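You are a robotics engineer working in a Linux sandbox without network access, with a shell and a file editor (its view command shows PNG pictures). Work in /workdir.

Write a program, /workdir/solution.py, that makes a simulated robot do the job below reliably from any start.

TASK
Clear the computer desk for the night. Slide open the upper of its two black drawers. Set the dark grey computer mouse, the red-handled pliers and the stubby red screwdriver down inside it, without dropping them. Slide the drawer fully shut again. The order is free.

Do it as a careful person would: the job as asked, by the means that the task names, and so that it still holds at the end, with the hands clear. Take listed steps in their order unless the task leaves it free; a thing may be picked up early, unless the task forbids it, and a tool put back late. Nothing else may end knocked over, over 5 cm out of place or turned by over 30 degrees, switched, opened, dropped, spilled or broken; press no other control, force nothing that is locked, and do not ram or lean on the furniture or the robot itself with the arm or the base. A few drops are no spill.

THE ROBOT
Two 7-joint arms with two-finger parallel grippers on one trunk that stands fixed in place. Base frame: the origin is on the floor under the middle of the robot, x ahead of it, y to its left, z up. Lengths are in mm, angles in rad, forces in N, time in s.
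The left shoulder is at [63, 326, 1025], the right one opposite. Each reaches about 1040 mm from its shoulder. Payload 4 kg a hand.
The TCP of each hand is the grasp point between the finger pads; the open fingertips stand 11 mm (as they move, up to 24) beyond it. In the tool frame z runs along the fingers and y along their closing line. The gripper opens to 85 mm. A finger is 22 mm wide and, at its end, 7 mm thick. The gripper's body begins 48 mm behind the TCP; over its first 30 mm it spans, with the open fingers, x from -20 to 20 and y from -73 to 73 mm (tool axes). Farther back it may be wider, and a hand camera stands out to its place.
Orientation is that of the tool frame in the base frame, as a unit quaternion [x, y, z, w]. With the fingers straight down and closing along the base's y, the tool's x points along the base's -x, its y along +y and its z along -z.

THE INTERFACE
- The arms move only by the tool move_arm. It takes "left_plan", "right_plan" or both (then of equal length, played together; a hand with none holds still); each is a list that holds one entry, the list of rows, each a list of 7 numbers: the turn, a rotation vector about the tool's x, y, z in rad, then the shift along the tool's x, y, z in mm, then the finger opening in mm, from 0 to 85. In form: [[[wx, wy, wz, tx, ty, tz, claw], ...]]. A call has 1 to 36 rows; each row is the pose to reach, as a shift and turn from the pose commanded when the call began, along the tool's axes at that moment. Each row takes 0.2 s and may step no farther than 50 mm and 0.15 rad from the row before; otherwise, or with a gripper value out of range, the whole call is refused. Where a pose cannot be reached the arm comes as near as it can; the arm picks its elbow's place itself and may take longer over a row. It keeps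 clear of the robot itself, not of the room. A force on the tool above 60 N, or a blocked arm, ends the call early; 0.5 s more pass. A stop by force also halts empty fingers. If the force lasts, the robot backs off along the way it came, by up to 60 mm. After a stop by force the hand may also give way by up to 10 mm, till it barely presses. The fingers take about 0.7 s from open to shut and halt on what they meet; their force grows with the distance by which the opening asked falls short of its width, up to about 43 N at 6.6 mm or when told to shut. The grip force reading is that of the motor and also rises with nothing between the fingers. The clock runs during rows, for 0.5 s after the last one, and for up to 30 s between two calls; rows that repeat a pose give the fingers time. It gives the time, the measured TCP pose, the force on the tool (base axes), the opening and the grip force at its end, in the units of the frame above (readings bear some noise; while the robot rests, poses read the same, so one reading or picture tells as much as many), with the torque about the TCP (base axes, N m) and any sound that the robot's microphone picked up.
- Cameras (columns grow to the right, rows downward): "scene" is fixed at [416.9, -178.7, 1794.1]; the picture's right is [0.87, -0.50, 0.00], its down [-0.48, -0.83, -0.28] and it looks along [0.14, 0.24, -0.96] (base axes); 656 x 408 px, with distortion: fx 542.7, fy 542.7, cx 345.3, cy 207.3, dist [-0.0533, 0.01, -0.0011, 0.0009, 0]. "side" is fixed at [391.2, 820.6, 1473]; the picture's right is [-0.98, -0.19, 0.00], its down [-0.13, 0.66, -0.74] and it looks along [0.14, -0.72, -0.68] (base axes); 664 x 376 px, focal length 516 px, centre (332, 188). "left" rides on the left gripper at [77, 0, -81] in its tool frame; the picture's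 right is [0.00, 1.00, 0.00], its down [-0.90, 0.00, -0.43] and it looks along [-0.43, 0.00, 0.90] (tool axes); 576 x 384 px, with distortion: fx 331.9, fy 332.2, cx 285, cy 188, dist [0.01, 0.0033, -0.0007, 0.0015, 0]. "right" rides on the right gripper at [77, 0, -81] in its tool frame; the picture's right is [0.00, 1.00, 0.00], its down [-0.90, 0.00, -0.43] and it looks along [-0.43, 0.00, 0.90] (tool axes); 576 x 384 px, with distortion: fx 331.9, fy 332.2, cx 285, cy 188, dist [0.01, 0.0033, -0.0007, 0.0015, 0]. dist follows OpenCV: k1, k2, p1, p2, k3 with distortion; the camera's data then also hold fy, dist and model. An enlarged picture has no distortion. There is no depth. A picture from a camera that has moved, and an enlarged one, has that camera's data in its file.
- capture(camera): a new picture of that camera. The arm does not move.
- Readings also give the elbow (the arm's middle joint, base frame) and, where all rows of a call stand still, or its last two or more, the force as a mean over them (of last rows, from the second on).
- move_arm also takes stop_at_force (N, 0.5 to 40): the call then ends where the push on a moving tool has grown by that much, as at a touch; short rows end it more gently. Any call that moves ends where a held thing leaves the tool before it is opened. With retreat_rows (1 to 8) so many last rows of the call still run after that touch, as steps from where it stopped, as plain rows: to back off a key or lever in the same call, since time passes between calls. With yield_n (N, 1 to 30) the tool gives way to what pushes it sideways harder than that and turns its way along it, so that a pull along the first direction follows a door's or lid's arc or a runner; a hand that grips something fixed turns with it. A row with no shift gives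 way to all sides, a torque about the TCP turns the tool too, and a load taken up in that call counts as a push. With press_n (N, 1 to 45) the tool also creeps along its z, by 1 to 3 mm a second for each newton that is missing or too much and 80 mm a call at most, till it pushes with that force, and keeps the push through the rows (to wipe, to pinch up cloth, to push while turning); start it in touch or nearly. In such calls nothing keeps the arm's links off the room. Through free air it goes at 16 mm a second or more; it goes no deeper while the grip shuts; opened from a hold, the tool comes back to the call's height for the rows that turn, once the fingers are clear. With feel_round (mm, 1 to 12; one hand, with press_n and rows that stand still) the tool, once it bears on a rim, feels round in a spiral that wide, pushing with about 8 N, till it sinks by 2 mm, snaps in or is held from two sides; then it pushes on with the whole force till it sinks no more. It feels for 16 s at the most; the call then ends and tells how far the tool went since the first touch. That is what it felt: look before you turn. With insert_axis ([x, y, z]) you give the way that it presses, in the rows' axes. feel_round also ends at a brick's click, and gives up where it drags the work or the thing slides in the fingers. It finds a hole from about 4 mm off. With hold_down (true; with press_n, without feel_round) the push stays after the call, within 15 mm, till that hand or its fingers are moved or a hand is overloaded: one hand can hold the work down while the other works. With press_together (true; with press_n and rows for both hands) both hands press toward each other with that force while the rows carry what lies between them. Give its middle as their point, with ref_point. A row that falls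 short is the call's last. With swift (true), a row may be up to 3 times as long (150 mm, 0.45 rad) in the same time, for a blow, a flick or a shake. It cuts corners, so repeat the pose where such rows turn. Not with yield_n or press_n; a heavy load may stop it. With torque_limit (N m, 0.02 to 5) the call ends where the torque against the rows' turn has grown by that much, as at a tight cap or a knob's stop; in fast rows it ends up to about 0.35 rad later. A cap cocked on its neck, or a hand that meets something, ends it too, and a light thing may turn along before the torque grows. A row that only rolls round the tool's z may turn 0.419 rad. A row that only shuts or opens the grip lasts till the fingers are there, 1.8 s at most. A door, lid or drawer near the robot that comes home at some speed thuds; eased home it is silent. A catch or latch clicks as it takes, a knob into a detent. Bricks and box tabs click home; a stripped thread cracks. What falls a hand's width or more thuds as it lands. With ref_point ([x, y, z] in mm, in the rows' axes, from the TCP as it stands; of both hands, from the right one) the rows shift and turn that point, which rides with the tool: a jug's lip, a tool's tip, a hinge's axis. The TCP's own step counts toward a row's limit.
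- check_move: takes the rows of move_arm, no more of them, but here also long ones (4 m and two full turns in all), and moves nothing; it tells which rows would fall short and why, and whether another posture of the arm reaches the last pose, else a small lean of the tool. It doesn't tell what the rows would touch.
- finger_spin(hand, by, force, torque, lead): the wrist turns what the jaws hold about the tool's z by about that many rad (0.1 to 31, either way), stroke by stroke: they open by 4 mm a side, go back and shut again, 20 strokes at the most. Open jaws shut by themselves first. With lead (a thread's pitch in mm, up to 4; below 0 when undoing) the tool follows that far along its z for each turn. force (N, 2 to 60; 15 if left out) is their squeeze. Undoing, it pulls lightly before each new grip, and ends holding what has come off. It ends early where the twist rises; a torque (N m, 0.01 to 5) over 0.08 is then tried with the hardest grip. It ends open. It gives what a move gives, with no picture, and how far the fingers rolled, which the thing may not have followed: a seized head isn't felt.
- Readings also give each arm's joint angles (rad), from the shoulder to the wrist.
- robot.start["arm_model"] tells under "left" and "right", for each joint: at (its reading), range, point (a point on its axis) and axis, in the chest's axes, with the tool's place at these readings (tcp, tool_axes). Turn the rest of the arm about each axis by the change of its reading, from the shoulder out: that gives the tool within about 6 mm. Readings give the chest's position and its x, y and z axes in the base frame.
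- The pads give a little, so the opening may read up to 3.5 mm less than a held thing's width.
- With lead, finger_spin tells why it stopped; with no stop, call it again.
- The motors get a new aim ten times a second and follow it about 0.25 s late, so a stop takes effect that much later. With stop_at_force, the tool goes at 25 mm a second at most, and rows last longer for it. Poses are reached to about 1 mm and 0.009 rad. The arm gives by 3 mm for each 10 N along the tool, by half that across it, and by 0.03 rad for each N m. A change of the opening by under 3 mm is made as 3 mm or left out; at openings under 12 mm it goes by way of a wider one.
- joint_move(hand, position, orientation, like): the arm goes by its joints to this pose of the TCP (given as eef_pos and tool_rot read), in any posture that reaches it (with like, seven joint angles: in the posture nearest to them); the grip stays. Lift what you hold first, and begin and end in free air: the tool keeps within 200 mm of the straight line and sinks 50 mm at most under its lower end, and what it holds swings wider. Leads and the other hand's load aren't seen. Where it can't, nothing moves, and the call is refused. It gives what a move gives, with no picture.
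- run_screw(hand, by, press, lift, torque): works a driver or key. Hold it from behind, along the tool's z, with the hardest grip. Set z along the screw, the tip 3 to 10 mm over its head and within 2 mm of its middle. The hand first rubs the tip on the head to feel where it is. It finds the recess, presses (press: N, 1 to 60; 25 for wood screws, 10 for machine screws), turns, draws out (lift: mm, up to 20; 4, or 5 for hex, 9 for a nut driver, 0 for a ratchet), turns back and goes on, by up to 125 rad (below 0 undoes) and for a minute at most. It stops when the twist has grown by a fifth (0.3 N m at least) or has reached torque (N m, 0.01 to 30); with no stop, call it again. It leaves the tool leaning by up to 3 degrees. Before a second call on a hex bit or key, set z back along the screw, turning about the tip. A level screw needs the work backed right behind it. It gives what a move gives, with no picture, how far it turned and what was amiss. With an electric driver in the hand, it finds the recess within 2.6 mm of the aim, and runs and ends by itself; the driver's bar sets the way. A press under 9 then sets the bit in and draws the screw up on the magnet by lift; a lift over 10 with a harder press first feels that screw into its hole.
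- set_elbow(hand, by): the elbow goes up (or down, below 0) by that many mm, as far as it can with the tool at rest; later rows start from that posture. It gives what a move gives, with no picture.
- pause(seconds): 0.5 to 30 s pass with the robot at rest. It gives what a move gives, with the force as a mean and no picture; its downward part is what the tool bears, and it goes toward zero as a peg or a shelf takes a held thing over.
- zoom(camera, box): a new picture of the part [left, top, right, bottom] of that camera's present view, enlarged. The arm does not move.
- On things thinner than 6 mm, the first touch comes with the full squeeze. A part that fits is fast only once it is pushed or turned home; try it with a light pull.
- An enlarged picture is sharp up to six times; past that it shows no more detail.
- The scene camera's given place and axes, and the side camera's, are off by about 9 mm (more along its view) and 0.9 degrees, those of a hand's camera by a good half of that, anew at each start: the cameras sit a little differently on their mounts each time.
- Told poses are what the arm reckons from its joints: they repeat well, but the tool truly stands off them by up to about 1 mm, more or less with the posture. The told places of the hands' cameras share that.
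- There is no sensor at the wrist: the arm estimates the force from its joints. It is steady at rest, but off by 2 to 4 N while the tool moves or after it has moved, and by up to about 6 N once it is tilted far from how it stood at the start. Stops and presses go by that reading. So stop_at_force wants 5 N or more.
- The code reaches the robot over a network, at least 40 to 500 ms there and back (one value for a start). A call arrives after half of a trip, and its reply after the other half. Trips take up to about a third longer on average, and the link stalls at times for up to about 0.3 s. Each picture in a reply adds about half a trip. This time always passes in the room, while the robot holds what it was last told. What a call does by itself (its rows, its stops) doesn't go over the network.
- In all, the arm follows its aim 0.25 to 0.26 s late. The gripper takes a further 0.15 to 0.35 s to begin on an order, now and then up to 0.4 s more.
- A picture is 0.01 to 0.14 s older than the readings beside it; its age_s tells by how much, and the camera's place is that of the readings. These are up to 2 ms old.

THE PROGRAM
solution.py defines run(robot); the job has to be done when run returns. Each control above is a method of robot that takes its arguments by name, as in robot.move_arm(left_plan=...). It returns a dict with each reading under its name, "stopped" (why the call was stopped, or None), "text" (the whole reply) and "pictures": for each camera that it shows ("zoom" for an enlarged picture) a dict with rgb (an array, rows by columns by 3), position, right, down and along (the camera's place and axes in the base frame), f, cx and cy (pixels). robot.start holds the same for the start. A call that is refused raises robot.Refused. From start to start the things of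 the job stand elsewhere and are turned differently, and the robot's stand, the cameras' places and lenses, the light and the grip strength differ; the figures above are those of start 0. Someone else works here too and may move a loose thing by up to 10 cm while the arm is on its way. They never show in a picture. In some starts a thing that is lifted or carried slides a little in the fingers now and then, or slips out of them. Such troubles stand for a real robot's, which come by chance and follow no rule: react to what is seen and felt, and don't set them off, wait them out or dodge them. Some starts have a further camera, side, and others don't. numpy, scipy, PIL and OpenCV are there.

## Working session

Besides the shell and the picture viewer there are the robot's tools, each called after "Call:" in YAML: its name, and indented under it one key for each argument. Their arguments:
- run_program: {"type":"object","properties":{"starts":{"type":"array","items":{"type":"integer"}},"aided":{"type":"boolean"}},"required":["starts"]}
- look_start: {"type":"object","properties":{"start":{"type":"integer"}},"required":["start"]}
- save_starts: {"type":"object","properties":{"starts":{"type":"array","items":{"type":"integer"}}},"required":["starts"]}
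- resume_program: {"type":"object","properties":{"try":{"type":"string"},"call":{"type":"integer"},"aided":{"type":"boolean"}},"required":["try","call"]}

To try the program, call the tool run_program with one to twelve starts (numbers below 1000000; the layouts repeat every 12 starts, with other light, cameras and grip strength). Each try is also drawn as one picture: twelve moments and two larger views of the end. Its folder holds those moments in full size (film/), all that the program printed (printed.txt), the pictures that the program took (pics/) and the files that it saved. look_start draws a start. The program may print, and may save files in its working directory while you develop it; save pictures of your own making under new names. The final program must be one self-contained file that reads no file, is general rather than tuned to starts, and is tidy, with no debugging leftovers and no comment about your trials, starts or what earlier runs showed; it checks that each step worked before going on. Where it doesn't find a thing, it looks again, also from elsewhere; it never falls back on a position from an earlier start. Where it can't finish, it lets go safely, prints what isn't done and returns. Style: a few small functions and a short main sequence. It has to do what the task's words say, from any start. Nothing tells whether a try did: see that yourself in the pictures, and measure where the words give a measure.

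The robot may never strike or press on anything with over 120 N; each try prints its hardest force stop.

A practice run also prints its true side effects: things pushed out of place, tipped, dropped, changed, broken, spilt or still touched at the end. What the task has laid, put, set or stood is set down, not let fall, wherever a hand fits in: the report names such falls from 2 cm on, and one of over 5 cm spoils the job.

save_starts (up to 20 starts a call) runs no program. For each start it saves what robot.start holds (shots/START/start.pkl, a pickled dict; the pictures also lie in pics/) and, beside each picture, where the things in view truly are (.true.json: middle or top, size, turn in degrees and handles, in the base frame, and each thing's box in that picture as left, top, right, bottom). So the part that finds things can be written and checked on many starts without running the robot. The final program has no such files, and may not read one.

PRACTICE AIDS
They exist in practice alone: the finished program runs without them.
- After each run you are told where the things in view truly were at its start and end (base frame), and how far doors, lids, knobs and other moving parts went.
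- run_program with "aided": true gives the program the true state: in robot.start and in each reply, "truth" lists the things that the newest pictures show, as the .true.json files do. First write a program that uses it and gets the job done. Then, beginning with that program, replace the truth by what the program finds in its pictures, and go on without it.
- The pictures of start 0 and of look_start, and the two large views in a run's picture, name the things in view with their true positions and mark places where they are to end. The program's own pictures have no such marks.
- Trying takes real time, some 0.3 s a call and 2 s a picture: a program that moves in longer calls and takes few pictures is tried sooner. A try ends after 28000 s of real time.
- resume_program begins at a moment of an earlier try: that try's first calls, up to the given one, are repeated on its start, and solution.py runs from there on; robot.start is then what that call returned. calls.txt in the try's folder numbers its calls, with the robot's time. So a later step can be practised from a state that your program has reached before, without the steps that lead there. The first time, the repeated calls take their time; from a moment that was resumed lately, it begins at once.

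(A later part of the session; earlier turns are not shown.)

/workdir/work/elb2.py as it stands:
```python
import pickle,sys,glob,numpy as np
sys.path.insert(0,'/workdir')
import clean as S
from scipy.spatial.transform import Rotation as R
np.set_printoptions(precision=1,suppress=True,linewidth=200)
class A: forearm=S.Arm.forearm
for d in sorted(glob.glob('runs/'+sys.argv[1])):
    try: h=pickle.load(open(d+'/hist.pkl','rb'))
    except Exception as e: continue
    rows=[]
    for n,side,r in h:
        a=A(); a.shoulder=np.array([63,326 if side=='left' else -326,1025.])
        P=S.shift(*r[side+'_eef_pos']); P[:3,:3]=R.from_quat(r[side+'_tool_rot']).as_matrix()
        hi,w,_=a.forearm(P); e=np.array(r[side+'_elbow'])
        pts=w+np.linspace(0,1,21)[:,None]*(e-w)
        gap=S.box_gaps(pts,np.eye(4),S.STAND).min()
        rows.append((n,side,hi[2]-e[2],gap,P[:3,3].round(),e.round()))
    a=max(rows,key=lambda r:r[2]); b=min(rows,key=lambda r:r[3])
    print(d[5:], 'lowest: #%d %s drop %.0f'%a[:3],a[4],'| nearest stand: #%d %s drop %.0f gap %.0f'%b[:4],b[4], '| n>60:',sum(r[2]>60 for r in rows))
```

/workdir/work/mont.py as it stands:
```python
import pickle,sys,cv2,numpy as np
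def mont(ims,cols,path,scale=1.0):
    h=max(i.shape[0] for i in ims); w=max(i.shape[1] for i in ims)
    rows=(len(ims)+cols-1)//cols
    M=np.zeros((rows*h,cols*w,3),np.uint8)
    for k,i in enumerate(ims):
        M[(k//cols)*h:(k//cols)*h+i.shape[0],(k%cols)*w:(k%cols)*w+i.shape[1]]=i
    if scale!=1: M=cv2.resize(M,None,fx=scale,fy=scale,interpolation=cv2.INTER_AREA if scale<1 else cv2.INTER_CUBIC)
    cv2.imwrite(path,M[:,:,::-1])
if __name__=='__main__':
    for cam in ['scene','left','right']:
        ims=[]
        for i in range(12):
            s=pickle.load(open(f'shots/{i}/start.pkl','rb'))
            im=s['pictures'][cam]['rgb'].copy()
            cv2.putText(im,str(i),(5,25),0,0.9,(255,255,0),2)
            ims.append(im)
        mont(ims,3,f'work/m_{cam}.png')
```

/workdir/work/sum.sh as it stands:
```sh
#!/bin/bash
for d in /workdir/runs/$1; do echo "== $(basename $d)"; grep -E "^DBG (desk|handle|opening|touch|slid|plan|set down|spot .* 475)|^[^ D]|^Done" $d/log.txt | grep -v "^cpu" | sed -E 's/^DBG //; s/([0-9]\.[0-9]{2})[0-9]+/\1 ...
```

Call:
run_program:
  starts: [204,300,305,306,307,310]

```text
start 204: the program ran to its end; ended at 332 s after 148 calls; force stops 0; side effects: none; picture: runs/014_start204/film.png
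truly, at the start (base frame, mm): desk upper drawer middle [902.0, 95.0, 542.0], slid to 0.0 (shut 0.0, open 362.0); computer mouse middle [820.0, 20.0, 770.0], turned 0.0 degrees; pliers middle [836.0, 126.0, 762.0], turned 0.0 degrees; stubby screwdriver middle [893.0, -50.0, 769.0], turned 168.0 degrees; loose cable tie middle [799.0, 79.0, 754.0]
truly, at the end (base frame, mm): desk upper drawer middle [902.0, 95.0, 542.0], slid to 0.2 (shut 0.0, open 362.0); computer mouse middle [993.0, 200.0, 495.0], turned 48.0 degrees; pliers middle [972.0, 86.0, 492.0], turned -16.0 degrees; stubby screwdriver middle [1054.0, 133.0, 486.0], turned -175.0 degrees; computer power button middle [904.0, 697.0, 1085.0], slid to -0.0 (shut 0.0, open 3.0)
truly, parts that move: desk upper drawer slides from 0 (shut) to 362 (open) mm: 0 at the start, 0 to 341.5 on the way, 0.2 at the end; computer power button slides from 0 (shut) to 3 (open) mm: -0 at the start, -0 to -0 on the way, -0 at the end; pliers' moving handle turns from 0 (shut) to 25 (open) degrees: -0 at the start, -0 to -0 on the way, -0 at the end; keyboard enter key slides from 0 (shut) to 3 (open) mm: -0 at the start, -0 to -0 on the way, -0 at the end; desk lower drawer slides from 0 (shut) to 362 (open) mm: 0 at the start, 0 to 0 on the way, 0 at the end
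#148 Done.
#148 cpu 19

start 300: the program ran to its end; ended at 374 s after 148 calls; force stops 0; side effects: none; picture: runs/014_start300/film.png
truly, at the start (base frame, mm): desk upper drawer middle [902.0, 95.0, 542.0], slid to 0.0 (shut 0.0, open 362.0); computer mouse middle [820.0, 20.0, 770.0], turned 0.0 degrees; pliers middle [836.0, 126.0, 762.0], turned 0.0 degrees; stubby screwdriver middle [893.0, -50.0, 769.0], turned 168.0 degrees; loose cable tie middle [799.0, 79.0, 754.0]; pliers' moving handle middle [817.0, 71.0, 764.0], turned to -0.0 degrees (shut 0.0, open 25.0); mouse mat middle [859.0, 20.0, 751.0], turned 0.0 degrees
truly, at the end (base frame, mm): desk upper drawer middle [902.0, 95.0, 542.0], slid to 0.0 (shut 0.0, open 362.0); computer mouse middle [1014.0, 157.0, 495.0], turned 0.0 degrees; pliers middle [964.0, 82.0, 492.0], turned 0.0 degrees; stubby screwdriver middle [1074.0, 79.0, 486.0], turned 174.0 degrees
truly, parts that move: desk upper drawer slides from 0 (shut) to 362 (open) mm: 0 at the start, 0 to 341.2 on the way, 0 at the end; pliers' moving handle turns from 0 (shut) to 25 (open) degrees: -0 at the start, -0 to 0.4 on the way, 0.4 at the end; keyboard enter key slides from 0 (shut) to 3 (open) mm: -0 at the start, -0 to -0 on the way, -0 at the end; desk lower drawer slides from 0 (shut) to 362 (open) mm: 0 at the start, 0 to 0 on the way, 0 at the end
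#148 Done.
#148 cpu 19

start 305: the program ran to its end; ended at 334 s after 150 calls; force stops 0; side effects: none; picture: runs/014_start305/film.png
truly, at the start (base frame, mm): desk upper drawer middle [902.0, 45.0, 542.0], slid to 0.0 (shut 0.0, open 362.0); computer mouse middle [820.0, -30.0, 770.0], turned 0.0 degrees; pliers middle [836.0, 76.0, 762.0], turned 0.0 degrees; stubby screwdriver middle [808.0, -122.0, 769.0], turned 9.0 degrees; loose cable tie middle [799.0, 29.0, 754.0]; pliers' moving handle middle [817.0, 21.0, 764.0], turned to -0.0 degrees (shut 0.0, open 25.0); keyboard enter key middle [874.0, 311.0, 774.0], slid to -0.0 (shut 0.0, open 3.0); mouse mat middle [859.0, -30.0, 751.0], turned 0.0 degrees
truly, at the end (base frame, mm): desk upper drawer middle [902.0, 45.0, 542.0], slid to 0.1 (shut 0.0, open 362.0); computer mouse middle [1014.0, 121.0, 494.0], turned 22.0 degrees; pliers middle [975.0, 41.0, 492.0], turned -23.0 degrees; stubby screwdriver middle [878.0, 122.0, 499.0], turned 42.0 degrees; computer power button middle [904.0, 647.0, 1085.0], slid to -0.0 (shut 0.0, open 3.0)
truly, parts that move: desk upper drawer slides from 0 (shut) to 362 (open) mm: 0 at the start, 0 to 341.7 on the way, 0.1 at the end; pliers' moving handle turns from 0 (shut) to 25 (open) degrees: -0 at the start, -0 to -0 on the way, -0 at the end; keyboard enter key slides from 0 (shut) to 3 (open) mm: -0 at the start, -0 to -0 on the way, -0 at the end; computer power button slides from 0 (shut) to 3 (open) mm: -0 at the start, -0 to -0 on the way, -0 at the end; desk lower drawer slides from 0 (shut) to 362 (open) mm: 0 at the start, 0 to 0 on the way, 0 at the end; monitor power button slides from 0 (shut) to 3 (open) mm: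 -0 at the start, -0 to -0 on the way, -0 at the end
#150 Done.
#150 cpu 19

start 306: the program ran to its end; ended at 373 s after 150 calls; force stops 0; side effects: none; picture: runs/014_start306/film.png
truly, at the start (base frame, mm): desk upper drawer middle [902.0, 45.0, 542.0], slid to 0.0 (shut 0.0, open 362.0); computer mouse middle [820.0, -30.0, 770.0], turned 0.0 degrees; pliers middle [836.0, 76.0, 762.0], turned 0.0 degrees; stubby screwdriver middle [813.0, -113.0, 769.0], turned -145.0 degrees; loose cable tie middle [799.0, 29.0, 754.0]; pliers' moving handle middle [817.0, 21.0, 764.0], turned to -0.0 degrees (shut 0.0, open 25.0)
truly, at the end (base frame, mm): desk upper drawer middle [902.0, 45.0, 542.0], slid to 0.1 (shut 0.0, open 362.0); computer mouse middle [995.0, 144.0, 495.0], turned 57.0 degrees; pliers middle [971.0, 39.0, 492.0], turned -15.0 degrees; stubby screwdriver middle [877.0, 121.0, 499.0], turned -135.0 degrees
truly, parts that move: desk upper drawer slides from 0 (shut) to 362 (open) mm: 0 at the start, 0 to 345.9 on the way, 0.1 at the end; pliers' moving handle turns from 0 (shut) to 25 (open) degrees: -0 at the start, -0 to -0 on the way, -0 at the end; keyboard enter key slides from 0 (shut) to 3 (open) mm: -0 at the start, -0 to -0 on the way, -0 at the end; desk lower drawer slides from 0 (shut) to 362 (open) mm: 0 at the start, 0 to 0 on the way, 0 at the end
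#150 Done.
#150 cpu 18

start 307: the program ran to its end; ended at 310 s after 153 calls; force stops 0; side effects: none; picture: runs/014_start307/film.png
truly, at the start (base frame, mm): desk upper drawer middle [641.0, 634.0, 542.0], slid to 0.0 (shut 0.0, open 362.0); computer mouse middle [637.0, 523.0, 770.0], turned 45.0 degrees; pliers middle [847.0, 602.0, 759.0], turned -153.0 degrees; stubby screwdriver middle [700.0, 474.0, 769.0], turned 45.0 degrees; keyboard enter key middle [433.0, 803.0, 774.0], slid to -0.0 (shut 0.0, open 3.0); loose cable tie middle [580.0, 550.0, 754.0]; computer keyboard middle [389.0, 832.0, 765.0], turned -47.0 degrees; loose data lead middle [512.0, 843.0, 778.0]; loose cable tie middle [645.0, 680.0, 754.0]; mouse mat middle [664.0, 551.0, 751.0], turned 45.0 degrees; loose cable tie middle [675.0, 636.0, 754.0]; video plug middle [542.0, 876.0, 758.0], turned 15.0 degrees
truly, at the end (base frame, mm): desk upper drawer middle [641.0, 634.0, 542.0], slid to 0.1 (shut 0.0, open 362.0); computer mouse middle [597.0, 669.0, 500.0], turned 46.0 degrees; pliers middle [702.0, 621.0, 492.0], turned -139.0 degrees; stubby screwdriver middle [700.0, 541.0, 486.0], turned -3.0 degrees; loose cable tie middle [580.0, 549.0, 754.0]; mouse mat middle [664.0, 551.0, 751.0], turned 45.0 degrees; loose cable tie middle [676.0, 636.0, 754.0]; loose cable tie middle [646.0, 680.0, 754.0]; keyboard enter key middle [433.0, 803.0, 774.0], slid to -0.0 (shut 0.0, open 3.0); loose data lead middle [512.0, 843.0, 778.0]; computer keyboard middle [389.0, 832.0, 765.0], turned -47.0 degrees; video plug middle [542.0, 876.0, 758.0], turned 15.0 degrees
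truly, parts that move: desk upper drawer slides from 0 (shut) to 362 (open) mm: 0 at the start, 0 to 305.1 on the way, 0.1 at the end; keyboard enter key slides from 0 (shut) to 3 (open) mm: -0 at the start, -0 to -0 on the way, -0 at the end; pliers' moving handle turns from 0 (shut) to 25 (open) degrees: -0 at the start, -0 to -0 on the way, 0 at the end; desk lower drawer slides from 0 (shut) to 362 (open) mm: 0 at the start, 0 to 0 on the way, 0 at the end
#153 Done.
#153 cpu 20

start 310: the program ran to its end; ended at 376 s after 172 calls; force stops 0; side effects: none; picture: runs/014_start310/film.png
truly, at the start (base frame, mm): desk upper drawer middle [902.0, 45.0, 542.0], slid to 0.0 (shut 0.0, open 362.0); computer mouse middle [820.0, -30.0, 770.0], turned 0.0 degrees; pliers middle [836.0, 76.0, 762.0], turned 0.0 degrees; stubby screwdriver middle [862.0, -121.0, 769.0], turned -83.0 degrees; loose cable tie middle [799.0, 29.0, 754.0]; pliers' moving handle middle [817.0, 21.0, 764.0], turned to -0.0 degrees (shut 0.0, open 25.0); keyboard enter key middle [874.0, 311.0, 774.0], slid to -0.0 (shut 0.0, open 3.0)
truly, at the end (base frame, mm): desk upper drawer middle [902.0, 45.0, 542.0], slid to 0.0 (shut 0.0, open 362.0); computer mouse middle [997.0, 143.0, 495.0], turned 51.0 degrees; pliers middle [968.0, 41.0, 492.0], turned -15.0 degrees; stubby screwdriver middle [1039.0, 55.0, 487.0], turned -46.0 degrees
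truly, parts that move: desk upper drawer slides from 0 (shut) to 362 (open) mm: 0 at the start, 0 to 344.5 on the way, 0 at the end; pliers' moving handle turns from 0 (shut) to 25 (open) degrees: -0 at the start, -0 to -0 on the way, -0 at the end; keyboard enter key slides from 0 (shut) to 3 (open) mm: -0 at the start, -0 to -0 on the way, -0 at the end; desk lower drawer slides from 0 (shut) to 362 (open) mm: 0 at the start, 0 to 0 on the way, 0 at the end; monitor power button slides from 0 (shut) to 3 (open) mm: -0 at the start, -0 to -0 on the way, -0 at the end
#172 Done.
#172 cpu 21
```

View /workdir/runs/014_start305/film.png

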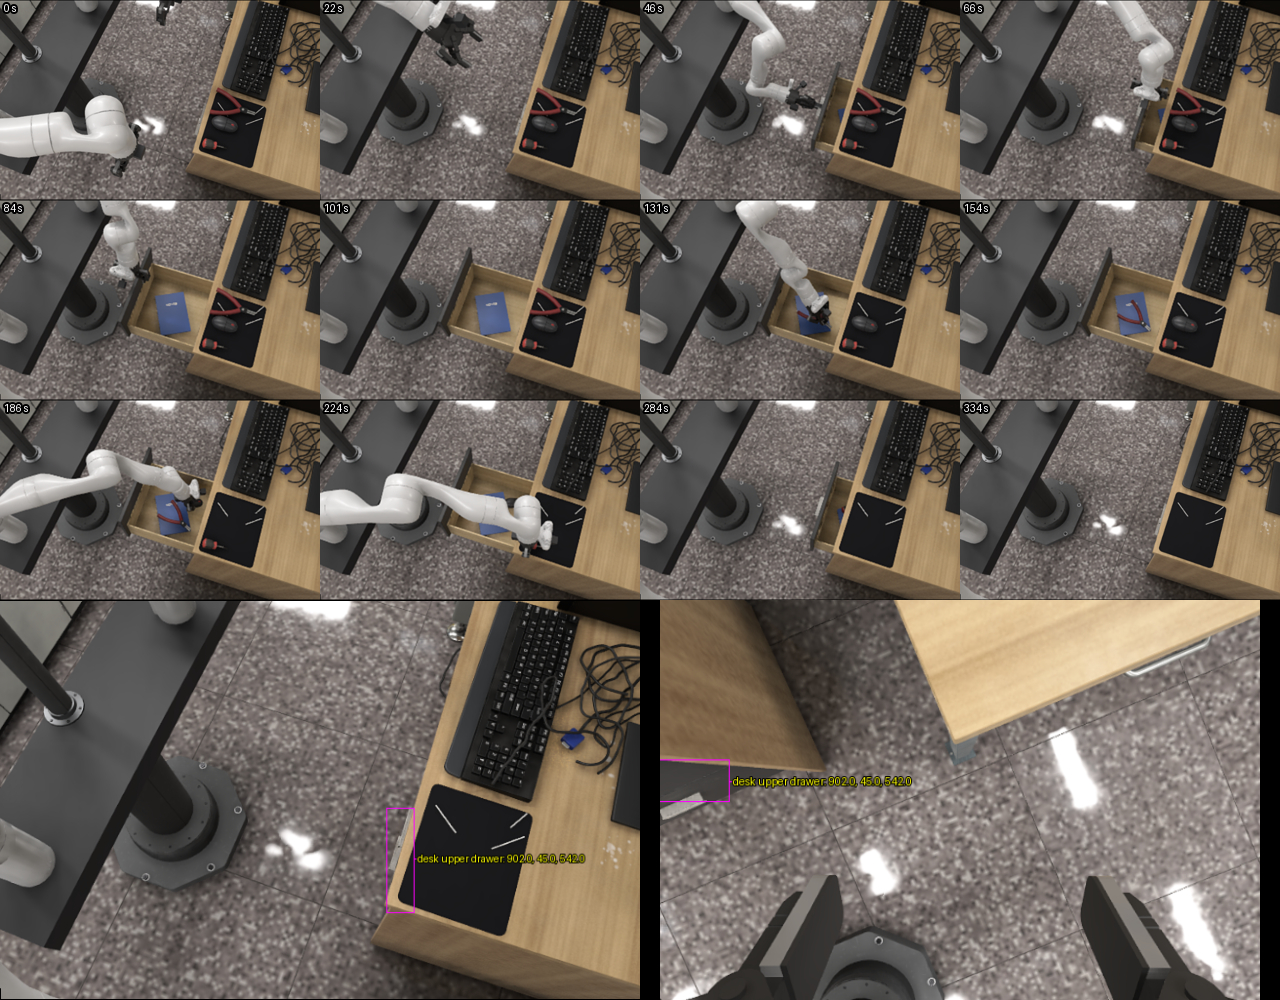

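```bash
cd /workdir; python3 work/elb2.py '014*'; work/sum.sh '014*'; grep -h "set_ " runs/014*/log.txt | cut -c1-230; cat work/show.py; grep capture runs/014_start305/log.txt
```

```text
014_start204 lowest: #128 left drop 141 [562.  89. 799.] | nearest stand: #130 left drop 18 gap 53 [562.  90. 591.] | n>60: 1
014_start300 lowest: #128 left drop 144 [563.  92. 800.] | nearest stand: #130 left drop 17 gap 53 [561.  93. 590.] | n>60: 1
014_start305 lowest: #142 left drop 37 [682.  43. 800.] | nearest stand: #132 left drop 14 gap 52 [563.  41. 591.] | n>60: 0
014_start306 lowest: #142 left drop 39 [681.  44. 801.] | nearest stand: #131 left drop 14 gap 51 [563.  41. 590.] | n>60: 0
014_start307 lowest: #142 left drop 99 [517. 508. 586.] | nearest stand: #135 left drop 41 gap 55 [417. 381. 592.] | n>60: 6
014_start310 lowest: #105 left drop 99 [796.  35. 779.] | nearest stand: #153 left drop 14 gap 52 [563.  42. 591.] | n>60: 8
== 014_start204
desk [737.85 85.55 0.02] 0.70|handle [729.78 81.52 0.01] 0.87 [730.31 91.85 0.01] 0.82|opening -0.65|touch 0.65|slid 112.61 14.7|slid 343.59 16.0|plan pliers left 1.34 21 0 [ 0.45 -0. -0.89] |set down 12.25 22.1|spot pliers 475 [658.03 44.58 6. ] 0.97|plan mouse left 1.02 54 0 [ 0.41 -0. -0.91] |set down 12.29 53.5|spot mouse 475 [651.19 188.87 0.82] 0.82|plan screwdriver left 1.09 35 0 [-0.74 0. -0.67] |set down -0.06 35.9|spot screwdriver 475 [710.34 123.88 3.18] 0.74|slid 118.25 16.0|touch 2.35|slid 1.19 14.7|handle [729.25 95.18 0.01] 0.87 [730.46 92.55 0.01] 0.83|opening -1.18|Done.|
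checks failed: 0
== 014_start300
desk [746.25 89.45 0.01] 0.79|handle [726.57 87.02 0.03] 0.81 [725.45 96.36 0.03] 0.77|opening 0.88|touch 5.51|slid 112.51 14.7|slid 343.82 16.0|plan pliers left 1.26 21 0 [ 0.45 -0. -0.89] |set down 12.65 22.5|spot pliers 475 [656.95 50.12 0.01] 0.94|plan mouse left 1.02 54 0 [ 0.41 -0. -0.91] |set down 12.69 53.5|spot mouse 475 [667.66 150.71 0.11] 0.77|plan screwdriver right 1.01 35 0.09 [-0.67 -0.07 -0.74] |set down 0.21 36.3|spot screwdriver 475 [728.43 74.22 3.13] 0.66|slid 118.24 16.0|touch 14.44|slid 0.79 14.7|handle [726.1 96.58 0.02] 0.82 [725.42 95.78 0.03] 0.77|opening 0.69|Done.|
checks failed: 0
== 014_start305
desk [720.9 41.6 0.01] 0.79|handle [727.65 46.22 0.01] 0.88 [727.94 43.41 0.02] 0.83|opening -0.25|touch 3.72|slid 112.72 14.8|slid 344.01 16.0|plan pliers left 1.43 21 0 [ 0.54 -0. -0.84] |set down 12.84 22.0|spot pliers 475 [659.58 0.98 5.88] 0.98|plan mouse right 0.95 54 0 [ 0.36 -0. -0.93] |set down 9.22 53.6|spot mouse 475 [669.91 114.51 0.49] 0.77|plan screwdriver right 0.03 35 0 [ 0.16 -0. -0.99] |set down 12.81 35.7|spot screwdriver 475 [536.43 113.09 0.73] 0.86|slid 118.26 16.0|touch 13.05|slid -1.10 14.8|handle [731.3 43.12 0.03] 0.84 [730.47 49.71 0.03] 0.88|opening 0.66|Done.|
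checks failed: 0
== 014_start306
desk [770.55 44.3 -0.01] 0.82|handle [730.62 44.45 0.02] 0.83 [730.3 45.22 0.02] 0.82|opening 0.30|touch 0.48|slid 114.54 14.7|slid 348.24 16.1|plan pliers left 1.43 21 0 [ 0.54 -0. -0.84] |set down 12.94 22.1|spot pliers 475 [653.79 -0.36 6.02] 0.97|plan mouse right 1.09 54 0 [ 0.36 -0. -0.93] |set down 12.92 54.1|spot mouse 475 [646.97 139.89 0.91] 0.77|plan screwdriver right 0.20 35 0 [-0.36 0. -0.93] |set down 13.26 35.6|spot screwdriver 475 [530.12 114.24 3.9 ] 0.89|slid 116.39 16.1|touch 15.25|slid -0.48 14.7|handle [730.42 45.19 0.02] 0.86 [729.92 45.4 0.02] 0.85|opening 0.49|Done.|
checks failed: 0
== 014_start307
desk [514.65 529.1 0.81] 0.81|handle [513.67 522.18 0.8 ] 0.83 [522.99 512.69 0.8 ] 0.84|opening 0.33|touch -1.20|slid 113.71 14.8|slid 307.55 16.0|plan pliers left 1.02 21 0 [-0.26 0. -0.97] |set down 15.96 22.0|spot pliers 475 [448.43 396.84 3.86] 0.98|plan mouse left 0.75 54 0 [-0. -0. -1.] |set down 13.30 54.0|spot mouse 475 [389.32 449.45 0.85] 0.85|plan screwdriver left 1.97e-31 35 0 [ 0. 0. -1.] |set down 10.35 35.7|spot screwdriver 475 [486.76 329.69 0.17] 0.66|slid 115.31 16.0|touch 12.31|slid -1.25 14.8|handle [529.07 508.76 0.8 ] 0.83 [523.96 513.3 0.8 ] 0.83|opening 0.30|Done.|
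checks failed: 9
== 014_start310
desk [722.85 32. 0.02] 0.85|handle [732.96 26.87 0.01] 0.83 [732.78 45.27 0.01] 0.82|opening -0.07|touch -2.52|slid 115.11 14.7|slid 346.49 16.1|plan pliers left 1.43 21 0 [ 0.54 -0. -0.84] |set down 12.24 22.0|spot pliers 475 [652.51 0.71 6.03] 0.97|plan mouse right 0.96 54 0 [ 0.36 -0. -0.93] |set down 12.12 53.5|spot mouse 475 [651.55 137.98 0.89] 0.79|plan screwdriver left 3.76 35 0.29 [ 0.82 0.28 -0.5 ] |set down 1.18 39.9|plan screwdriver left 0.15 35 0 [ 0.31 -0. -0.95] |set down 8.70 36.4|spot screwdriver 475 [693.27 47.03 5.45] 0.8|slid 116.74 16.1|touch 14.72|slid -1.39 14.7|handle [730.44 46.34 0.03] 0.84 [729.94 45.62 0.03] 0.84|opening 0.52|Done.|
checks failed: 0
  #129 set_ l t=284 p=[562, 90, 799] F=[1.5, 3.4, 2.0] w=85.3 g=0.0 q=[1.1, 1.1, 0.3, 1.9, 1.6, 0.9, -2.0] e=[218, -3, 1229] {'by': 140.6335705660813}  
  #129 set_ l t=323 p=[564, 92, 800] F=[-3.2, 1.0, -3.3] w=85.3 g=0.1 q=[1.1, 1.0, 0.2, 1.9, 1.6, 0.9, -1.9] e=[231, 8, 1235] {'by': 143.00920908573062}  
"""show.py out cols scale run:call ... ; draws the pickled pictures"""
import sys,glob,pickle,cv2,numpy as np
sys.path.insert(0,'/workdir/work')
from mont import mont
ims=[]
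for a in sys.argv[4:]:
    r,cs=a.split(':')
    for c in cs.split(','):
        f=glob.glob(f'/workdir/runs/{r}/c{int(c):03d}_*.pkl')[0]
        im=pickle.load(open(f,'rb'))['pic']['rgb'].copy()
        cv2.putText(im,r+':'+c,(3,14),0,0.5,(255,255,0),1); ims.append(im)
mont(ims,int(sys.argv[2]),sys.argv[1],float(sys.argv[3]))
  #5 capture {'camera': 'right'}
  #38 capture {'camera': 'left'}
  #44 capture {'camera': 'left'}
  #46 capture {'camera': 'left'}
  #59 capture {'camera': 'left'}
  #63 capture {'camera': 'left'}
  #69 capture {'camera': 'right'}
  #71 capture {'camera': 'right'}
  #84 capture {'camera': 'right'}
  #88 capture {'camera': 'right'}
  #94 capture {'camera': 'right'}
  #96 capture {'camera': 'right'}
  #109 capture {'camera': 'right'}
  #113 capture {'camera': 'right'}
  #147 capture {'camera': 'left'}
```

```bash
cd /workdir; sed -n '/#9 /,/#22 /p' runs/014_start305/log.txt | cut -c1-200; echo; sed -n '/#128 /,/#146 /p' runs/014_start305/log.txt | cut -c1-200; echo;  sed -n '/#125 /,/#146 /p' runs/014_start307/log.txt | cut -c1-250; grep -n "check" runs/014_start307/log.txt | cut -c1-250
```

```text
  #128 join l t=285 p=[512, 521, 1025] F=[-1.9, 0.0, -1.3] w=85.1 g=0.1 q=[-0.2, 0.2, 0.2, 1.8, -0.1, 0.8, 0.1] e=[140, 354, 1437]   
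  #130 move l t=290 p=[563, 41, 959] F=[-2.4, 0.5, -2.7] w=85.1 g=0.0 q=[1.4, 0.6, 0.9, 2.2, -0.6, -0.4, -1.3] e=[102, 81, 1362]   
  #131 move l t=293 p=[563, 42, 591] F=[-0.1, 0.8, -3.3] w=85.1 g=0.2 q=[1.3, 1.9, 0.3, 1.5, -1.3, -1.3, -1.9] e=[189, -53, 906]   
  #132 move l t=295 p=[563, 41, 591] F=[-0.1, 0.6, -3.3] w=39.1 g=0.1 q=[1.3, 1.9, 0.3, 1.5, -1.3, -1.3, -1.9] e=[188, -53, 906]   
  #133 move l t=300 p=[623, 42, 586] F=[-5.6, 1.8, -2.4] w=39.5 g=1.5 q=[1.2, 1.9, 0.4, 1.4, -1.2, -1.2, -1.8] e=[227, -36, 901] {'stop': 7}  
DBG touch 13.051437786691713
  #134 move l t=301 p=[622, 42, 586] F=[1.1, 1.7, -3.3] w=39.1 g=0.0 q=[1.2, 1.9, 0.4, 1.4, -1.2, -1.2, -1.8] e=[227, -36, 902]   
  #135 move l t=303 p=[622, 41, 589] F=[-1.1, 1.9, 1.3] w=14.8 g=31.2 q=[1.2, 1.9, 0.4, 1.4, -1.2, -1.2, -1.8] e=[227, -37, 903]   
  #136 move l t=305 p=[710, 43, 589] F=[-5.8, 4.2, 4.2] w=14.8 g=31.0 q=[1.0, 1.9, 0.5, 1.2, -1.1, -1.1, -1.7] e=[281, -5, 897] {'yiel': 10}  
  #137 move l t=308 p=[727, 44, 589] F=[-1.2, 2.2, -1.2] w=14.8 g=30.6 q=[1.0, 1.9, 0.5, 1.1, -1.1, -1.1, -1.7] e=[292, 4, 893] {'stop': 25} stopped in row 11 (left hand): TOUCH ['heard: click']
DBG slid -1.1054773955311292 14.8
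  #138 move l t=310 p=[728, 44, 589] F=[0.3, 1.6, -2.8] w=39.1 g=0.0 q=[1.0, 1.9, 0.5, 1.1, -1.1, -1.1, -1.7] e=[292, 5, 893]   
  #139 move l t=311 p=[682, 42, 592] F=[0.5, 0.2, -3.0] w=39.1 g=0.0 q=[1.0, 1.9, 0.4, 1.3, -1.1, -1.1, -1.8] e=[268, -15, 903]   
  #140 move l t=313 p=[683, 42, 592] F=[0.0, 0.0, -3.5] w=84.7 g=0.0 q=[1.0, 1.9, 0.4, 1.3, -1.1, -1.1, -1.8] e=[268, -15, 903]   
  #142 move l t=316 p=[682, 43, 800] F=[-1.0, -0.1, -2.9] w=84.7 g=0.0 q=[1.0, 1.1, 0.6, 1.9, -0.3, -0.6, -1.6] e=[259, 16, 1221]   
  #143 move l t=321 p=[512, 521, 1024] F=[0.9, -1.1, 0.0] w=84.7 g=0.0 q=[-1.1, 0.3, -0.8, 1.8, 0.4, 0.8, -0.3] e=[112, 438, 1428]   
  #144 join l t=324 p=[511, 521, 1025] F=[-0.8, -0.9, 0.0] w=84.7 g=0.1 q=[-0.2, 0.2, 0.2, 1.8, -0.1, 0.8, 0.1] e=[139, 355, 1437]   
  #146 move l t=329 p=[544, -1, 1088] F=[-0.7, 0.6, -1.3] w=84.7 g=0.0 q=[0.8, 0.3, -0.2, 1.7, 1.1, 0.9, -1.6] e=[160, 236, 1423]   

  #125 move l t=254 p=[351, 292, 714] F=[0.2, -1.6, 1.9] w=42.2 g=0.1 q=[0.2, 0.8, 0.0, 2.2, 0.2, 0.3, 0.3] e=[344, 270, 1329] {'stop': 8}  
  #126 move l t=256 p=[351, 292, 714] F=[0.0, -1.8, 2.0] w=16.0 g=33.2 q=[0.2, 0.8, 0.0, 2.2, 0.2, 0.3, 0.3] e=[344, 270, 1329]   
  #127 move l t=260 p=[484, 431, 714] F=[-4.7, -3.3, 1.5] w=16.0 g=33.1 q=[-0.2, 0.9, -0.1, 1.8, 0.3, 0.6, 0.7] e=[376, 392, 1295] {'yiel': 10}  
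DBG slid 115.31460895686357 16.0
  #128 move l t=262 p=[486, 431, 714] F=[-0.5, -3.2, 0.4] w=41.4 g=0.0 q=[-0.2, 0.9, -0.0, 1.8, 0.3, 0.6, 0.6] e=[376, 389, 1296]   
  #129 move l t=263 p=[490, 426, 758] F=[-0.1, -1.9, -2.7] w=41.4 g=0.0 q=[-0.2, 0.8, -0.1, 1.8, 0.3, 0.7, 0.7] e=[353, 388, 1321]   
  #130 move l t=265 p=[490, 426, 758] F=[0.8, -0.7, 0.9] w=85.1 g=0.1 q=[-0.2, 0.8, -0.1, 1.8, 0.3, 0.7, 0.7] e=[353, 388, 1321]   
  #132 move l t=269 p=[511, 522, 1024] F=[-1.5, -1.9, 1.0] w=85.1 g=0.2 q=[-0.3, 0.2, 0.1, 1.8, -0.0, 0.8, 0.0] e=[138, 362, 1437]   
  #133 join l t=270 p=[512, 520, 1025] F=[-1.2, -1.8, 1.7] w=85.1 g=0.0 q=[-0.2, 0.2, 0.2, 1.8, -0.1, 0.8, 0.1] e=[139, 353, 1437]   
  #135 move l t=275 p=[417, 381, 592] F=[-3.2, -2.1, 4.5] w=85.1 g=0.1 q=[1.3, 1.9, 0.5, 1.6, 0.6, 0.9, -1.4] e=[180, -43, 872]   
  #136 move l t=277 p=[418, 381, 591] F=[-3.6, -2.5, 5.8] w=39.1 g=0.3 q=[1.3, 1.9, 0.5, 1.6, 0.6, 0.9, -1.4] e=[180, -43, 872]   
  #137 move l t=283 p=[446, 434, 587] F=[-2.2, -1.9, 4.6] w=39.1 g=0.1 q=[1.2, 2.0, 0.6, 1.6, 0.7, 0.8, -1.5] e=[202, -22, 843] {'stop': 7} stopped in row 22 (left hand): TOUCH 
DBG touch 12.31129414069748
  #138 move l t=283 p=[443, 431, 587] F=[-2.3, -1.3, 3.7] w=39.1 g=0.1 q=[1.2, 2.0, 0.6, 1.6, 0.7, 0.8, -1.5] e=[200, -24, 844]   
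  #139 move l t=286 p=[443, 432, 589] F=[-3.5, -3.5, 7.7] w=14.8 g=32.8 q=[1.2, 2.0, 0.6, 1.6, 0.7, 0.8, -1.5] e=[200, -23, 843]   
  #140 move l t=288 p=[505, 496, 589] F=[-7.4, -6.4, 8.9] w=14.8 g=33.1 q=[1.0, 2.1, 0.7, 1.6, 0.7, 0.7, -1.4] e=[250, 17, 817] {'yiel': 10}  
  #141 move l t=290 p=[517, 508, 589] F=[-5.4, -3.7, 7.3] w=14.8 g=33.2 q=[1.0, 2.1, 0.8, 1.5, 0.7, 0.7, -1.4] e=[261, 27, 813] {'stop': 25} stopped in row 11 (left hand): TOUCH ['heard: click']
DBG slid -1.258370982128964 14.8
  #142 move l t=292 p=[517, 508, 586] F=[-3.2, -3.0, 5.5] w=39.1 g=0.0 q=[1.0, 2.1, 0.8, 1.5, 0.7, 0.6, -1.4] e=[260, 26, 813]   
  #143 move l t=293 p=[497, 467, 591] F=[-2.6, -1.1, 4.4] w=39.1 g=0.2 q=[1.1, 2.0, 0.7, 1.6, 0.7, 0.7, -1.4] e=[241, 3, 831]   
  #144 move l t=296 p=[498, 468, 591] F=[-2.7, -1.0, 4.3] w=84.7 g=0.0 q=[1.1, 2.0, 0.7, 1.6, 0.7, 0.7, -1.4] e=[241, 3, 831]   
  #146 move l t=300 p=[511, 520, 1025] F=[-1.9, -2.9, 0.2] w=84.7 g=0.1 q=[-0.5, 0.2, -0.2, 1.8, 0.1, 0.8, -0.1] e=[128, 378, 1437]   
139:  #111 check left hand would fall short: row 1 (row 1: joint 6, 7 at its end (1 is at the shoulder); short by 168.0 mm and 1.676 rad; another posture of the arm reaches the last pose)
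140:  #112 check left hand would fall short: row 1 (row 1: joint 6, 7 at its end (1 is at the shoulder); short by 168.0 mm and 1.676 rad; another posture of the arm reaches the last pose)
141:  #113 check left hand would fall short: row 1 (row 1: joint 6, 7 at its end (1 is at the shoulder); short by 168.0 mm and 1.676 rad; another posture of the arm reaches the last pose)
142:  #114 check left hand would fall short: row 2 (row 2: joint 6, 7 at its end (1 is at the shoulder); short by 155.0 mm and 1.693 rad; another posture of the arm reaches the last pose)
143:  #115 check left hand would fall short: row 2 (row 2: joint 6, 7 at its end (1 is at the shoulder); short by 221.0 mm and 1.449 rad; another posture of the arm reaches the last pose)
144:  #116 check left hand would fall short: row 2 (row 2: joint 6, 7 at its end (1 is at the shoulder); short by 136.0 mm and 1.745 rad; another posture of the arm reaches the last pose)
145:  #117 check left hand would fall short: row 2 (row 2: joint 6, 7 at its end (1 is at the shoulder); short by 197.0 mm and 1.518 rad; another posture of the arm reaches the last pose)
146:  #118 check left hand would fall short: row 2, 3 (row 2: joint 6, 7 at its end (1 is at the shoulder); short by 136.0 mm and 1.833 rad; another posture of the arm reaches the last pose)
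147:  #119 check left hand would fall short: row 2, 3 (row 2: joint 6, 7 at its end (1 is at the shoulder); short by 199.0 mm and 0.541 rad; another posture of the arm reaches the last pose)
```

```bash
cd /workdir; for r in 204 300 305 306 307 310; do echo == $r; grep -E "^  #(9|1[0-9]|2[0-1]) (move|join|set_|check)" runs/014_start$r/log.txt | cut -c1-170; done
```

```text
== 204
  #10 move l t=31 p=[677, 89, 802] F=[2.4, 1.1, 2.0] w=85.3 g=0.0 q=[0.2, 1.0, -0.4, 2.0, -0.5, -1.0, -0.7] e=[410, 255, 1246]   
  #11 move l t=33 p=[680, 93, 590] F=[2.7, 2.4, 3.4] w=85.3 g=0.0 q=[0.3, 1.9, -0.4, 1.4, -0.2, -1.7, -1.2] e=[439, 198, 899]   
  #12 move l t=35 p=[680, 93, 590] F=[1.6, 1.9, 3.0] w=38.9 g=0.1 q=[0.3, 1.9, -0.4, 1.4, -0.2, -1.7, -1.2] e=[439, 198, 899]   
  #13 move l t=39 p=[727, 92, 587] F=[0.7, 1.3, 3.9] w=38.9 g=0.1 q=[0.3, 1.9, -0.4, 1.2, -0.2, -1.6, -1.2] e=[441, 204, 899] {'stop': 7} stopped in row 19 (left hand): T
  #14 move l t=40 p=[724, 92, 587] F=[2.2, 2.7, 2.5] w=38.9 g=0.0 q=[0.3, 1.9, -0.4, 1.2, -0.2, -1.6, -1.2] e=[442, 204, 900]   
  #15 move l t=42 p=[724, 92, 589] F=[2.0, 2.7, 5.6] w=14.7 g=41.9 q=[0.3, 1.9, -0.4, 1.2, -0.2, -1.6, -1.2] e=[442, 204, 900]   
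  #16 move l t=44 p=[613, 90, 589] F=[7.5, -0.9, 2.1] w=14.7 g=41.8 q=[0.4, 1.9, -0.4, 1.5, -0.3, -1.9, -1.3] e=[428, 184, 882] {'yiel': 10}  
  #17 move l t=46 p=[613, 89, 589] F=[2.3, 1.8, 1.9] w=39.3 g=0.0 q=[0.4, 1.9, -0.4, 1.5, -0.3, -1.9, -1.3] e=[428, 184, 882]   
  #18 move l t=48 p=[566, 90, 592] F=[1.7, 2.4, 2.6] w=39.3 g=0.1 q=[0.5, 1.9, -0.4, 1.6, -0.4, -2.0, -1.4] e=[413, 153, 880]   
  #19 move l t=50 p=[565, 90, 592] F=[2.2, 2.7, 2.7] w=85.3 g=0.0 q=[0.5, 1.9, -0.4, 1.6, -0.4, -2.0, -1.4] e=[413, 153, 880]   
  #20 move l t=53 p=[565, 89, 930] F=[2.7, 1.5, 1.5] w=85.3 g=0.1 q=[0.8, 1.0, -0.1, 2.3, -0.9, -1.6, -1.6] e=[304, 84, 1263]   
  #21 join l t=60 p=[512, 521, 1025] F=[2.6, 1.0, -0.5] w=85.3 g=0.2 q=[-0.2, 0.2, 0.2, 1.8, -0.1, 0.8, 0.1] e=[140, 353, 1437]   
== 300
  #10 move l t=32 p=[675, 96, 799] F=[-2.2, 0.5, -3.7] w=85.3 g=0.0 q=[0.2, 1.0, -0.4, 2.0, -0.6, -1.0, -0.7] e=[410, 248, 1243]   
  #11 move l t=35 p=[674, 95, 590] F=[-2.2, 1.1, -2.9] w=85.3 g=0.0 q=[0.4, 1.9, -0.4, 1.4, -0.3, -1.7, -1.3] e=[438, 193, 900]   
  #12 move l t=37 p=[675, 94, 590] F=[-2.1, 1.6, -3.8] w=39.3 g=0.1 q=[0.4, 1.9, -0.4, 1.4, -0.3, -1.7, -1.3] e=[438, 192, 901]   
  #13 move l t=42 p=[727, 96, 587] F=[-3.5, 0.1, -5.2] w=39.3 g=0.0 q=[0.3, 1.9, -0.4, 1.2, -0.3, -1.6, -1.2] e=[441, 201, 902] {'stop': 7} stopped in row 21 (left hand):
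  #14 move l t=43 p=[724, 96, 587] F=[-1.6, -0.5, -4.6] w=39.3 g=0.1 q=[0.3, 1.9, -0.4, 1.2, -0.3, -1.6, -1.2] e=[441, 201, 902]   
  #15 move l t=46 p=[724, 96, 589] F=[-4.3, 0.6, -0.5] w=14.7 g=40.8 q=[0.3, 1.9, -0.4, 1.2, -0.3, -1.6, -1.2] e=[441, 200, 902]   
  #16 move l t=48 p=[613, 94, 589] F=[2.5, 0.8, -5.5] w=14.7 g=40.4 q=[0.4, 1.9, -0.4, 1.5, -0.3, -1.9, -1.3] e=[427, 180, 882] {'yiel': 10}  
  #17 move l t=50 p=[613, 94, 589] F=[-3.3, 0.6, -6.1] w=39.3 g=0.0 q=[0.4, 1.9, -0.4, 1.5, -0.3, -1.9, -1.3] e=[426, 180, 882]   
  #18 move l t=52 p=[565, 92, 591] F=[-2.3, 1.0, -5.3] w=39.3 g=0.1 q=[0.5, 1.9, -0.4, 1.6, -0.4, -2.0, -1.4] e=[411, 148, 879]   
  #19 move l t=54 p=[565, 92, 591] F=[-2.1, 1.3, -5.2] w=85.3 g=0.0 q=[0.5, 1.9, -0.4, 1.6, -0.4, -2.0, -1.4] e=[410, 148, 879]   
  #20 move l t=58 p=[565, 92, 930] F=[-4.8, -0.1, -5.1] w=85.3 g=0.1 q=[0.8, 1.0, -0.1, 2.3, -0.9, -1.6, -1.6] e=[299, 79, 1264]   
  #21 join l t=65 p=[511, 521, 1025] F=[-1.4, 0.2, -1.6] w=85.3 g=0.0 q=[-0.2, 0.2, 0.2, 1.8, -0.1, 0.8, 0.1] e=[139, 352, 1437]   
== 305
  #10 move l t=32 p=[677, 41, 802] F=[-0.8, 1.4, -3.3] w=85.1 g=0.1 q=[0.5, 1.0, -0.2, 1.9, -0.7, -0.9, -0.8] e=[375, 173, 1255]   
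  #11 move l t=34 p=[678, 43, 591] F=[-0.5, 2.5, -2.4] w=85.1 g=0.2 q=[0.6, 1.8, -0.3, 1.3, -0.5, -1.6, -1.3] e=[403, 113, 914]   
  #12 move l t=36 p=[678, 43, 591] F=[-0.3, 2.0, -2.7] w=38.8 g=0.0 q=[0.6, 1.8, -0.3, 1.3, -0.5, -1.6, -1.3] e=[403, 113, 915]   
  #13 move l t=41 p=[728, 44, 586] F=[-0.1, 2.8, -0.6] w=38.8 g=0.1 q=[0.5, 1.9, -0.2, 1.1, -0.5, -1.5, -1.3] e=[409, 126, 908] {'stop': 7} stopped in row 19 (left hand):
  #14 move l t=42 p=[725, 44, 587] F=[-0.6, 2.7, -2.2] w=38.8 g=0.1 q=[0.5, 1.9, -0.2, 1.1, -0.5, -1.5, -1.3] e=[410, 126, 910]   
  #15 move l t=44 p=[725, 43, 589] F=[-2.0, 3.2, 0.7] w=14.8 g=31.1 q=[0.5, 1.8, -0.2, 1.1, -0.5, -1.5, -1.3] e=[410, 126, 911]   
  #16 move l t=46 p=[613, 41, 589] F=[7.5, 0.5, -2.8] w=14.8 g=31.1 q=[0.6, 1.9, -0.3, 1.4, -0.6, -1.8, -1.4] e=[390, 97, 906] {'yiel': 10}  
  #17 move l t=48 p=[613, 41, 589] F=[2.0, 2.4, -2.6] w=39.5 g=0.0 q=[0.6, 1.9, -0.3, 1.4, -0.6, -1.8, -1.4] e=[390, 97, 906]   
  #18 move l t=49 p=[565, 41, 591] F=[0.5, 2.1, -4.4] w=39.5 g=0.1 q=[0.7, 1.9, -0.3, 1.5, -0.7, -1.9, -1.5] e=[370, 72, 905]   
  #19 move l t=51 p=[566, 41, 591] F=[0.1, 1.4, -3.8] w=85.1 g=0.0 q=[0.7, 1.9, -0.3, 1.5, -0.7, -1.9, -1.5] e=[370, 72, 905]   
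  #21 move l t=54 p=[565, 41, 880] F=[-0.1, 0.6, -2.3] w=85.1 g=0.0 q=[0.6, 0.8, -0.3, 2.2, -0.9, -1.0, -0.8] e=[303, 177, 1333]   
== 306
  #10 move l t=33 p=[679, 45, 798] F=[0.7, -0.8, 0.4] w=85.1 g=0.0 q=[0.5, 1.0, -0.2, 1.9, -0.7, -0.9, -0.8] e=[379, 175, 1251]   
  #11 move l t=36 p=[680, 44, 591] F=[1.7, -1.7, 1.5] w=85.1 g=0.0 q=[0.6, 1.8, -0.3, 1.3, -0.5, -1.6, -1.3] e=[405, 117, 914]   
  #12 move l t=38 p=[680, 44, 591] F=[1.8, -1.7, 1.8] w=39.1 g=0.1 q=[0.6, 1.8, -0.3, 1.3, -0.5, -1.6, -1.3] e=[406, 117, 915]   
  #13 move l t=42 p=[727, 46, 586] F=[0.6, -2.7, 1.4] w=39.1 g=0.1 q=[0.5, 1.8, -0.2, 1.1, -0.5, -1.5, -1.3] e=[412, 129, 911] {'stop': 7} stopped in row 18 (left hand): 
  #14 move l t=43 p=[724, 45, 588] F=[1.7, -2.5, 1.8] w=39.1 g=0.1 q=[0.5, 1.8, -0.2, 1.1, -0.5, -1.5, -1.3] e=[411, 128, 912]   
  #15 move l t=46 p=[724, 45, 589] F=[1.5, -1.7, 5.0] w=14.7 g=41.9 q=[0.5, 1.8, -0.2, 1.1, -0.5, -1.5, -1.3] e=[411, 128, 912]   
  #16 move l t=48 p=[611, 43, 589] F=[5.8, -0.4, 4.8] w=14.7 g=40.7 q=[0.6, 1.9, -0.3, 1.4, -0.6, -1.8, -1.4] e=[390, 98, 905] {'yiel': 10}  
  #17 move l t=51 p=[611, 43, 589] F=[2.3, 0.3, 2.2] w=39.1 g=0.0 q=[0.6, 1.9, -0.3, 1.4, -0.6, -1.8, -1.4] e=[390, 98, 905]   
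  #18 move l t=52 p=[565, 43, 591] F=[4.6, -1.3, 1.0] w=39.1 g=0.1 q=[0.7, 1.9, -0.3, 1.5, -0.7, -1.9, -1.5] e=[371, 74, 904]   
  #19 move l t=55 p=[565, 43, 591] F=[4.1, -0.9, 0.8] w=84.9 g=0.0 q=[0.7, 1.9, -0.3, 1.5, -0.7, -1.9, -1.5] e=[371, 74, 904]   
  #21 move l t=59 p=[565, 42, 960] F=[2.5, -2.6, -0.9] w=84.9 g=0.0 q=[0.6, 0.5, -0.3, 2.1, -1.1, -0.8, -0.5] e=[234, 215, 1390]   
== 307
  #10 move l t=31 p=[496, 469, 590] F=[-3.3, -2.5, 5.6] w=85.1 g=0.0 q=[0.9, 2.0, 0.5, 1.6, -1.9, -0.9, 1.3] e=[297, 22, 864]   
  #11 move l t=33 p=[496, 469, 590] F=[-3.2, -2.5, 5.6] w=39.1 g=0.0 q=[0.9, 2.0, 0.5, 1.6, -1.9, -0.9, 1.3] e=[298, 22, 864]   
  #12 move l t=37 p=[520, 506, 587] F=[-4.8, -4.7, 4.0] w=39.1 g=0.1 q=[0.9, 2.0, 0.6, 1.6, -1.9, -0.8, 1.3] e=[314, 45, 848] {'stop': 7} stopped in row 18 (left hand): T
  #13 move l t=38 p=[518, 504, 588] F=[-3.2, -0.3, 5.7] w=39.1 g=0.0 q=[0.9, 2.0, 0.6, 1.6, -1.9, -0.8, 1.3] e=[313, 43, 850]   
  #14 move l t=40 p=[518, 504, 589] F=[-2.7, -1.2, 5.4] w=14.8 g=33.3 q=[0.9, 2.0, 0.6, 1.6, -1.9, -0.8, 1.3] e=[313, 44, 848]   
  #15 move l t=42 p=[440, 423, 589] F=[1.4, 1.2, 6.3] w=14.8 g=32.1 q=[1.0, 1.9, 0.3, 1.7, -2.0, -1.0, 1.3] e=[263, -6, 874] {'yiel': 10}  
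  #16 move l t=44 p=[439, 422, 588] F=[-2.6, -2.2, 3.2] w=39.1 g=0.0 q=[1.0, 1.9, 0.3, 1.7, -2.0, -1.0, 1.3] e=[262, -7, 873]   
  #17 move l t=45 p=[416, 384, 592] F=[-3.1, -1.7, 4.9] w=39.1 g=0.2 q=[1.1, 1.9, 0.2, 1.7, -2.1, -1.1, 1.3] e=[247, -22, 890]   
  #18 move l t=47 p=[416, 384, 592] F=[-2.8, -1.9, 4.9] w=85.1 g=0.0 q=[1.1, 1.9, 0.2, 1.7, -2.1, -1.1, 1.3] e=[247, -22, 890]   
  #19 move l t=51 p=[417, 385, 931] F=[-3.1, -2.9, 2.6] w=85.1 g=0.1 q=[1.2, 1.0, 0.5, 2.4, -1.8, -1.1, 1.5] e=[207, -4, 1234]   
  #20 join l t=57 p=[512, 521, 1025] F=[-0.1, -3.5, 1.4] w=85.1 g=0.1 q=[-0.2, 0.2, 0.2, 1.8, -0.1, 0.8, 0.1] e=[140, 354, 1437]   
== 310
  #10 move l t=31 p=[684, 45, 798] F=[-2.4, 0.1, 0.4] w=85.0 g=0.0 q=[0.4, 1.0, -0.2, 1.9, -0.6, -0.9, -0.8] e=[382, 180, 1250]   
  #11 move l t=33 p=[683, 44, 592] F=[-1.4, 1.9, 0.6] w=85.0 g=0.1 q=[0.6, 1.8, -0.3, 1.3, -0.5, -1.6, -1.3] e=[408, 121, 914]   
  #12 move l t=35 p=[683, 44, 591] F=[-1.3, 2.1, 0.5] w=39.2 g=0.0 q=[0.6, 1.8, -0.3, 1.3, -0.5, -1.6, -1.3] e=[408, 121, 914]   
  #13 move l t=39 p=[727, 45, 587] F=[-2.6, 2.7, -1.6] w=39.2 g=0.1 q=[0.5, 1.9, -0.2, 1.1, -0.5, -1.5, -1.3] e=[413, 132, 909] {'stop': 7} stopped in row 17 (left hand):
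  #14 move l t=39 p=[724, 44, 587] F=[-1.4, 2.5, -2.0] w=39.2 g=0.1 q=[0.5, 1.8, -0.2, 1.2, -0.5, -1.5, -1.3] e=[413, 132, 910]   
  #15 move l t=41 p=[724, 45, 588] F=[-2.1, 2.2, -1.8] w=14.7 g=28.0 q=[0.5, 1.8, -0.2, 1.2, -0.5, -1.5, -1.3] e=[413, 132, 910]   
  #16 move l t=44 p=[610, 43, 588] F=[-0.7, 2.9, -3.0] w=14.7 g=27.7 q=[0.6, 1.9, -0.3, 1.4, -0.5, -1.8, -1.4] e=[393, 104, 902] {'yiel': 10}  
  #17 move l t=46 p=[610, 43, 588] F=[-3.2, 2.6, -3.0] w=39.5 g=0.1 q=[0.6, 1.9, -0.3, 1.4, -0.5, -1.8, -1.4] e=[393, 104, 902]   
  #18 move l t=47 p=[565, 43, 591] F=[-2.0, 3.0, -2.5] w=39.5 g=0.0 q=[0.7, 1.9, -0.3, 1.5, -0.7, -1.9, -1.5] e=[370, 72, 904]   
  #19 move l t=49 p=[565, 43, 591] F=[-1.9, 2.8, -2.3] w=85.0 g=0.1 q=[0.7, 1.9, -0.3, 1.5, -0.7, -1.9, -1.5] e=[370, 72, 904]   
  #21 move l t=53 p=[564, 44, 960] F=[-2.2, 1.7, -2.6] w=85.0 g=0.1 q=[0.6, 0.5, -0.2, 2.2, -1.0, -0.8, -0.6] e=[231, 214, 1391]   
```

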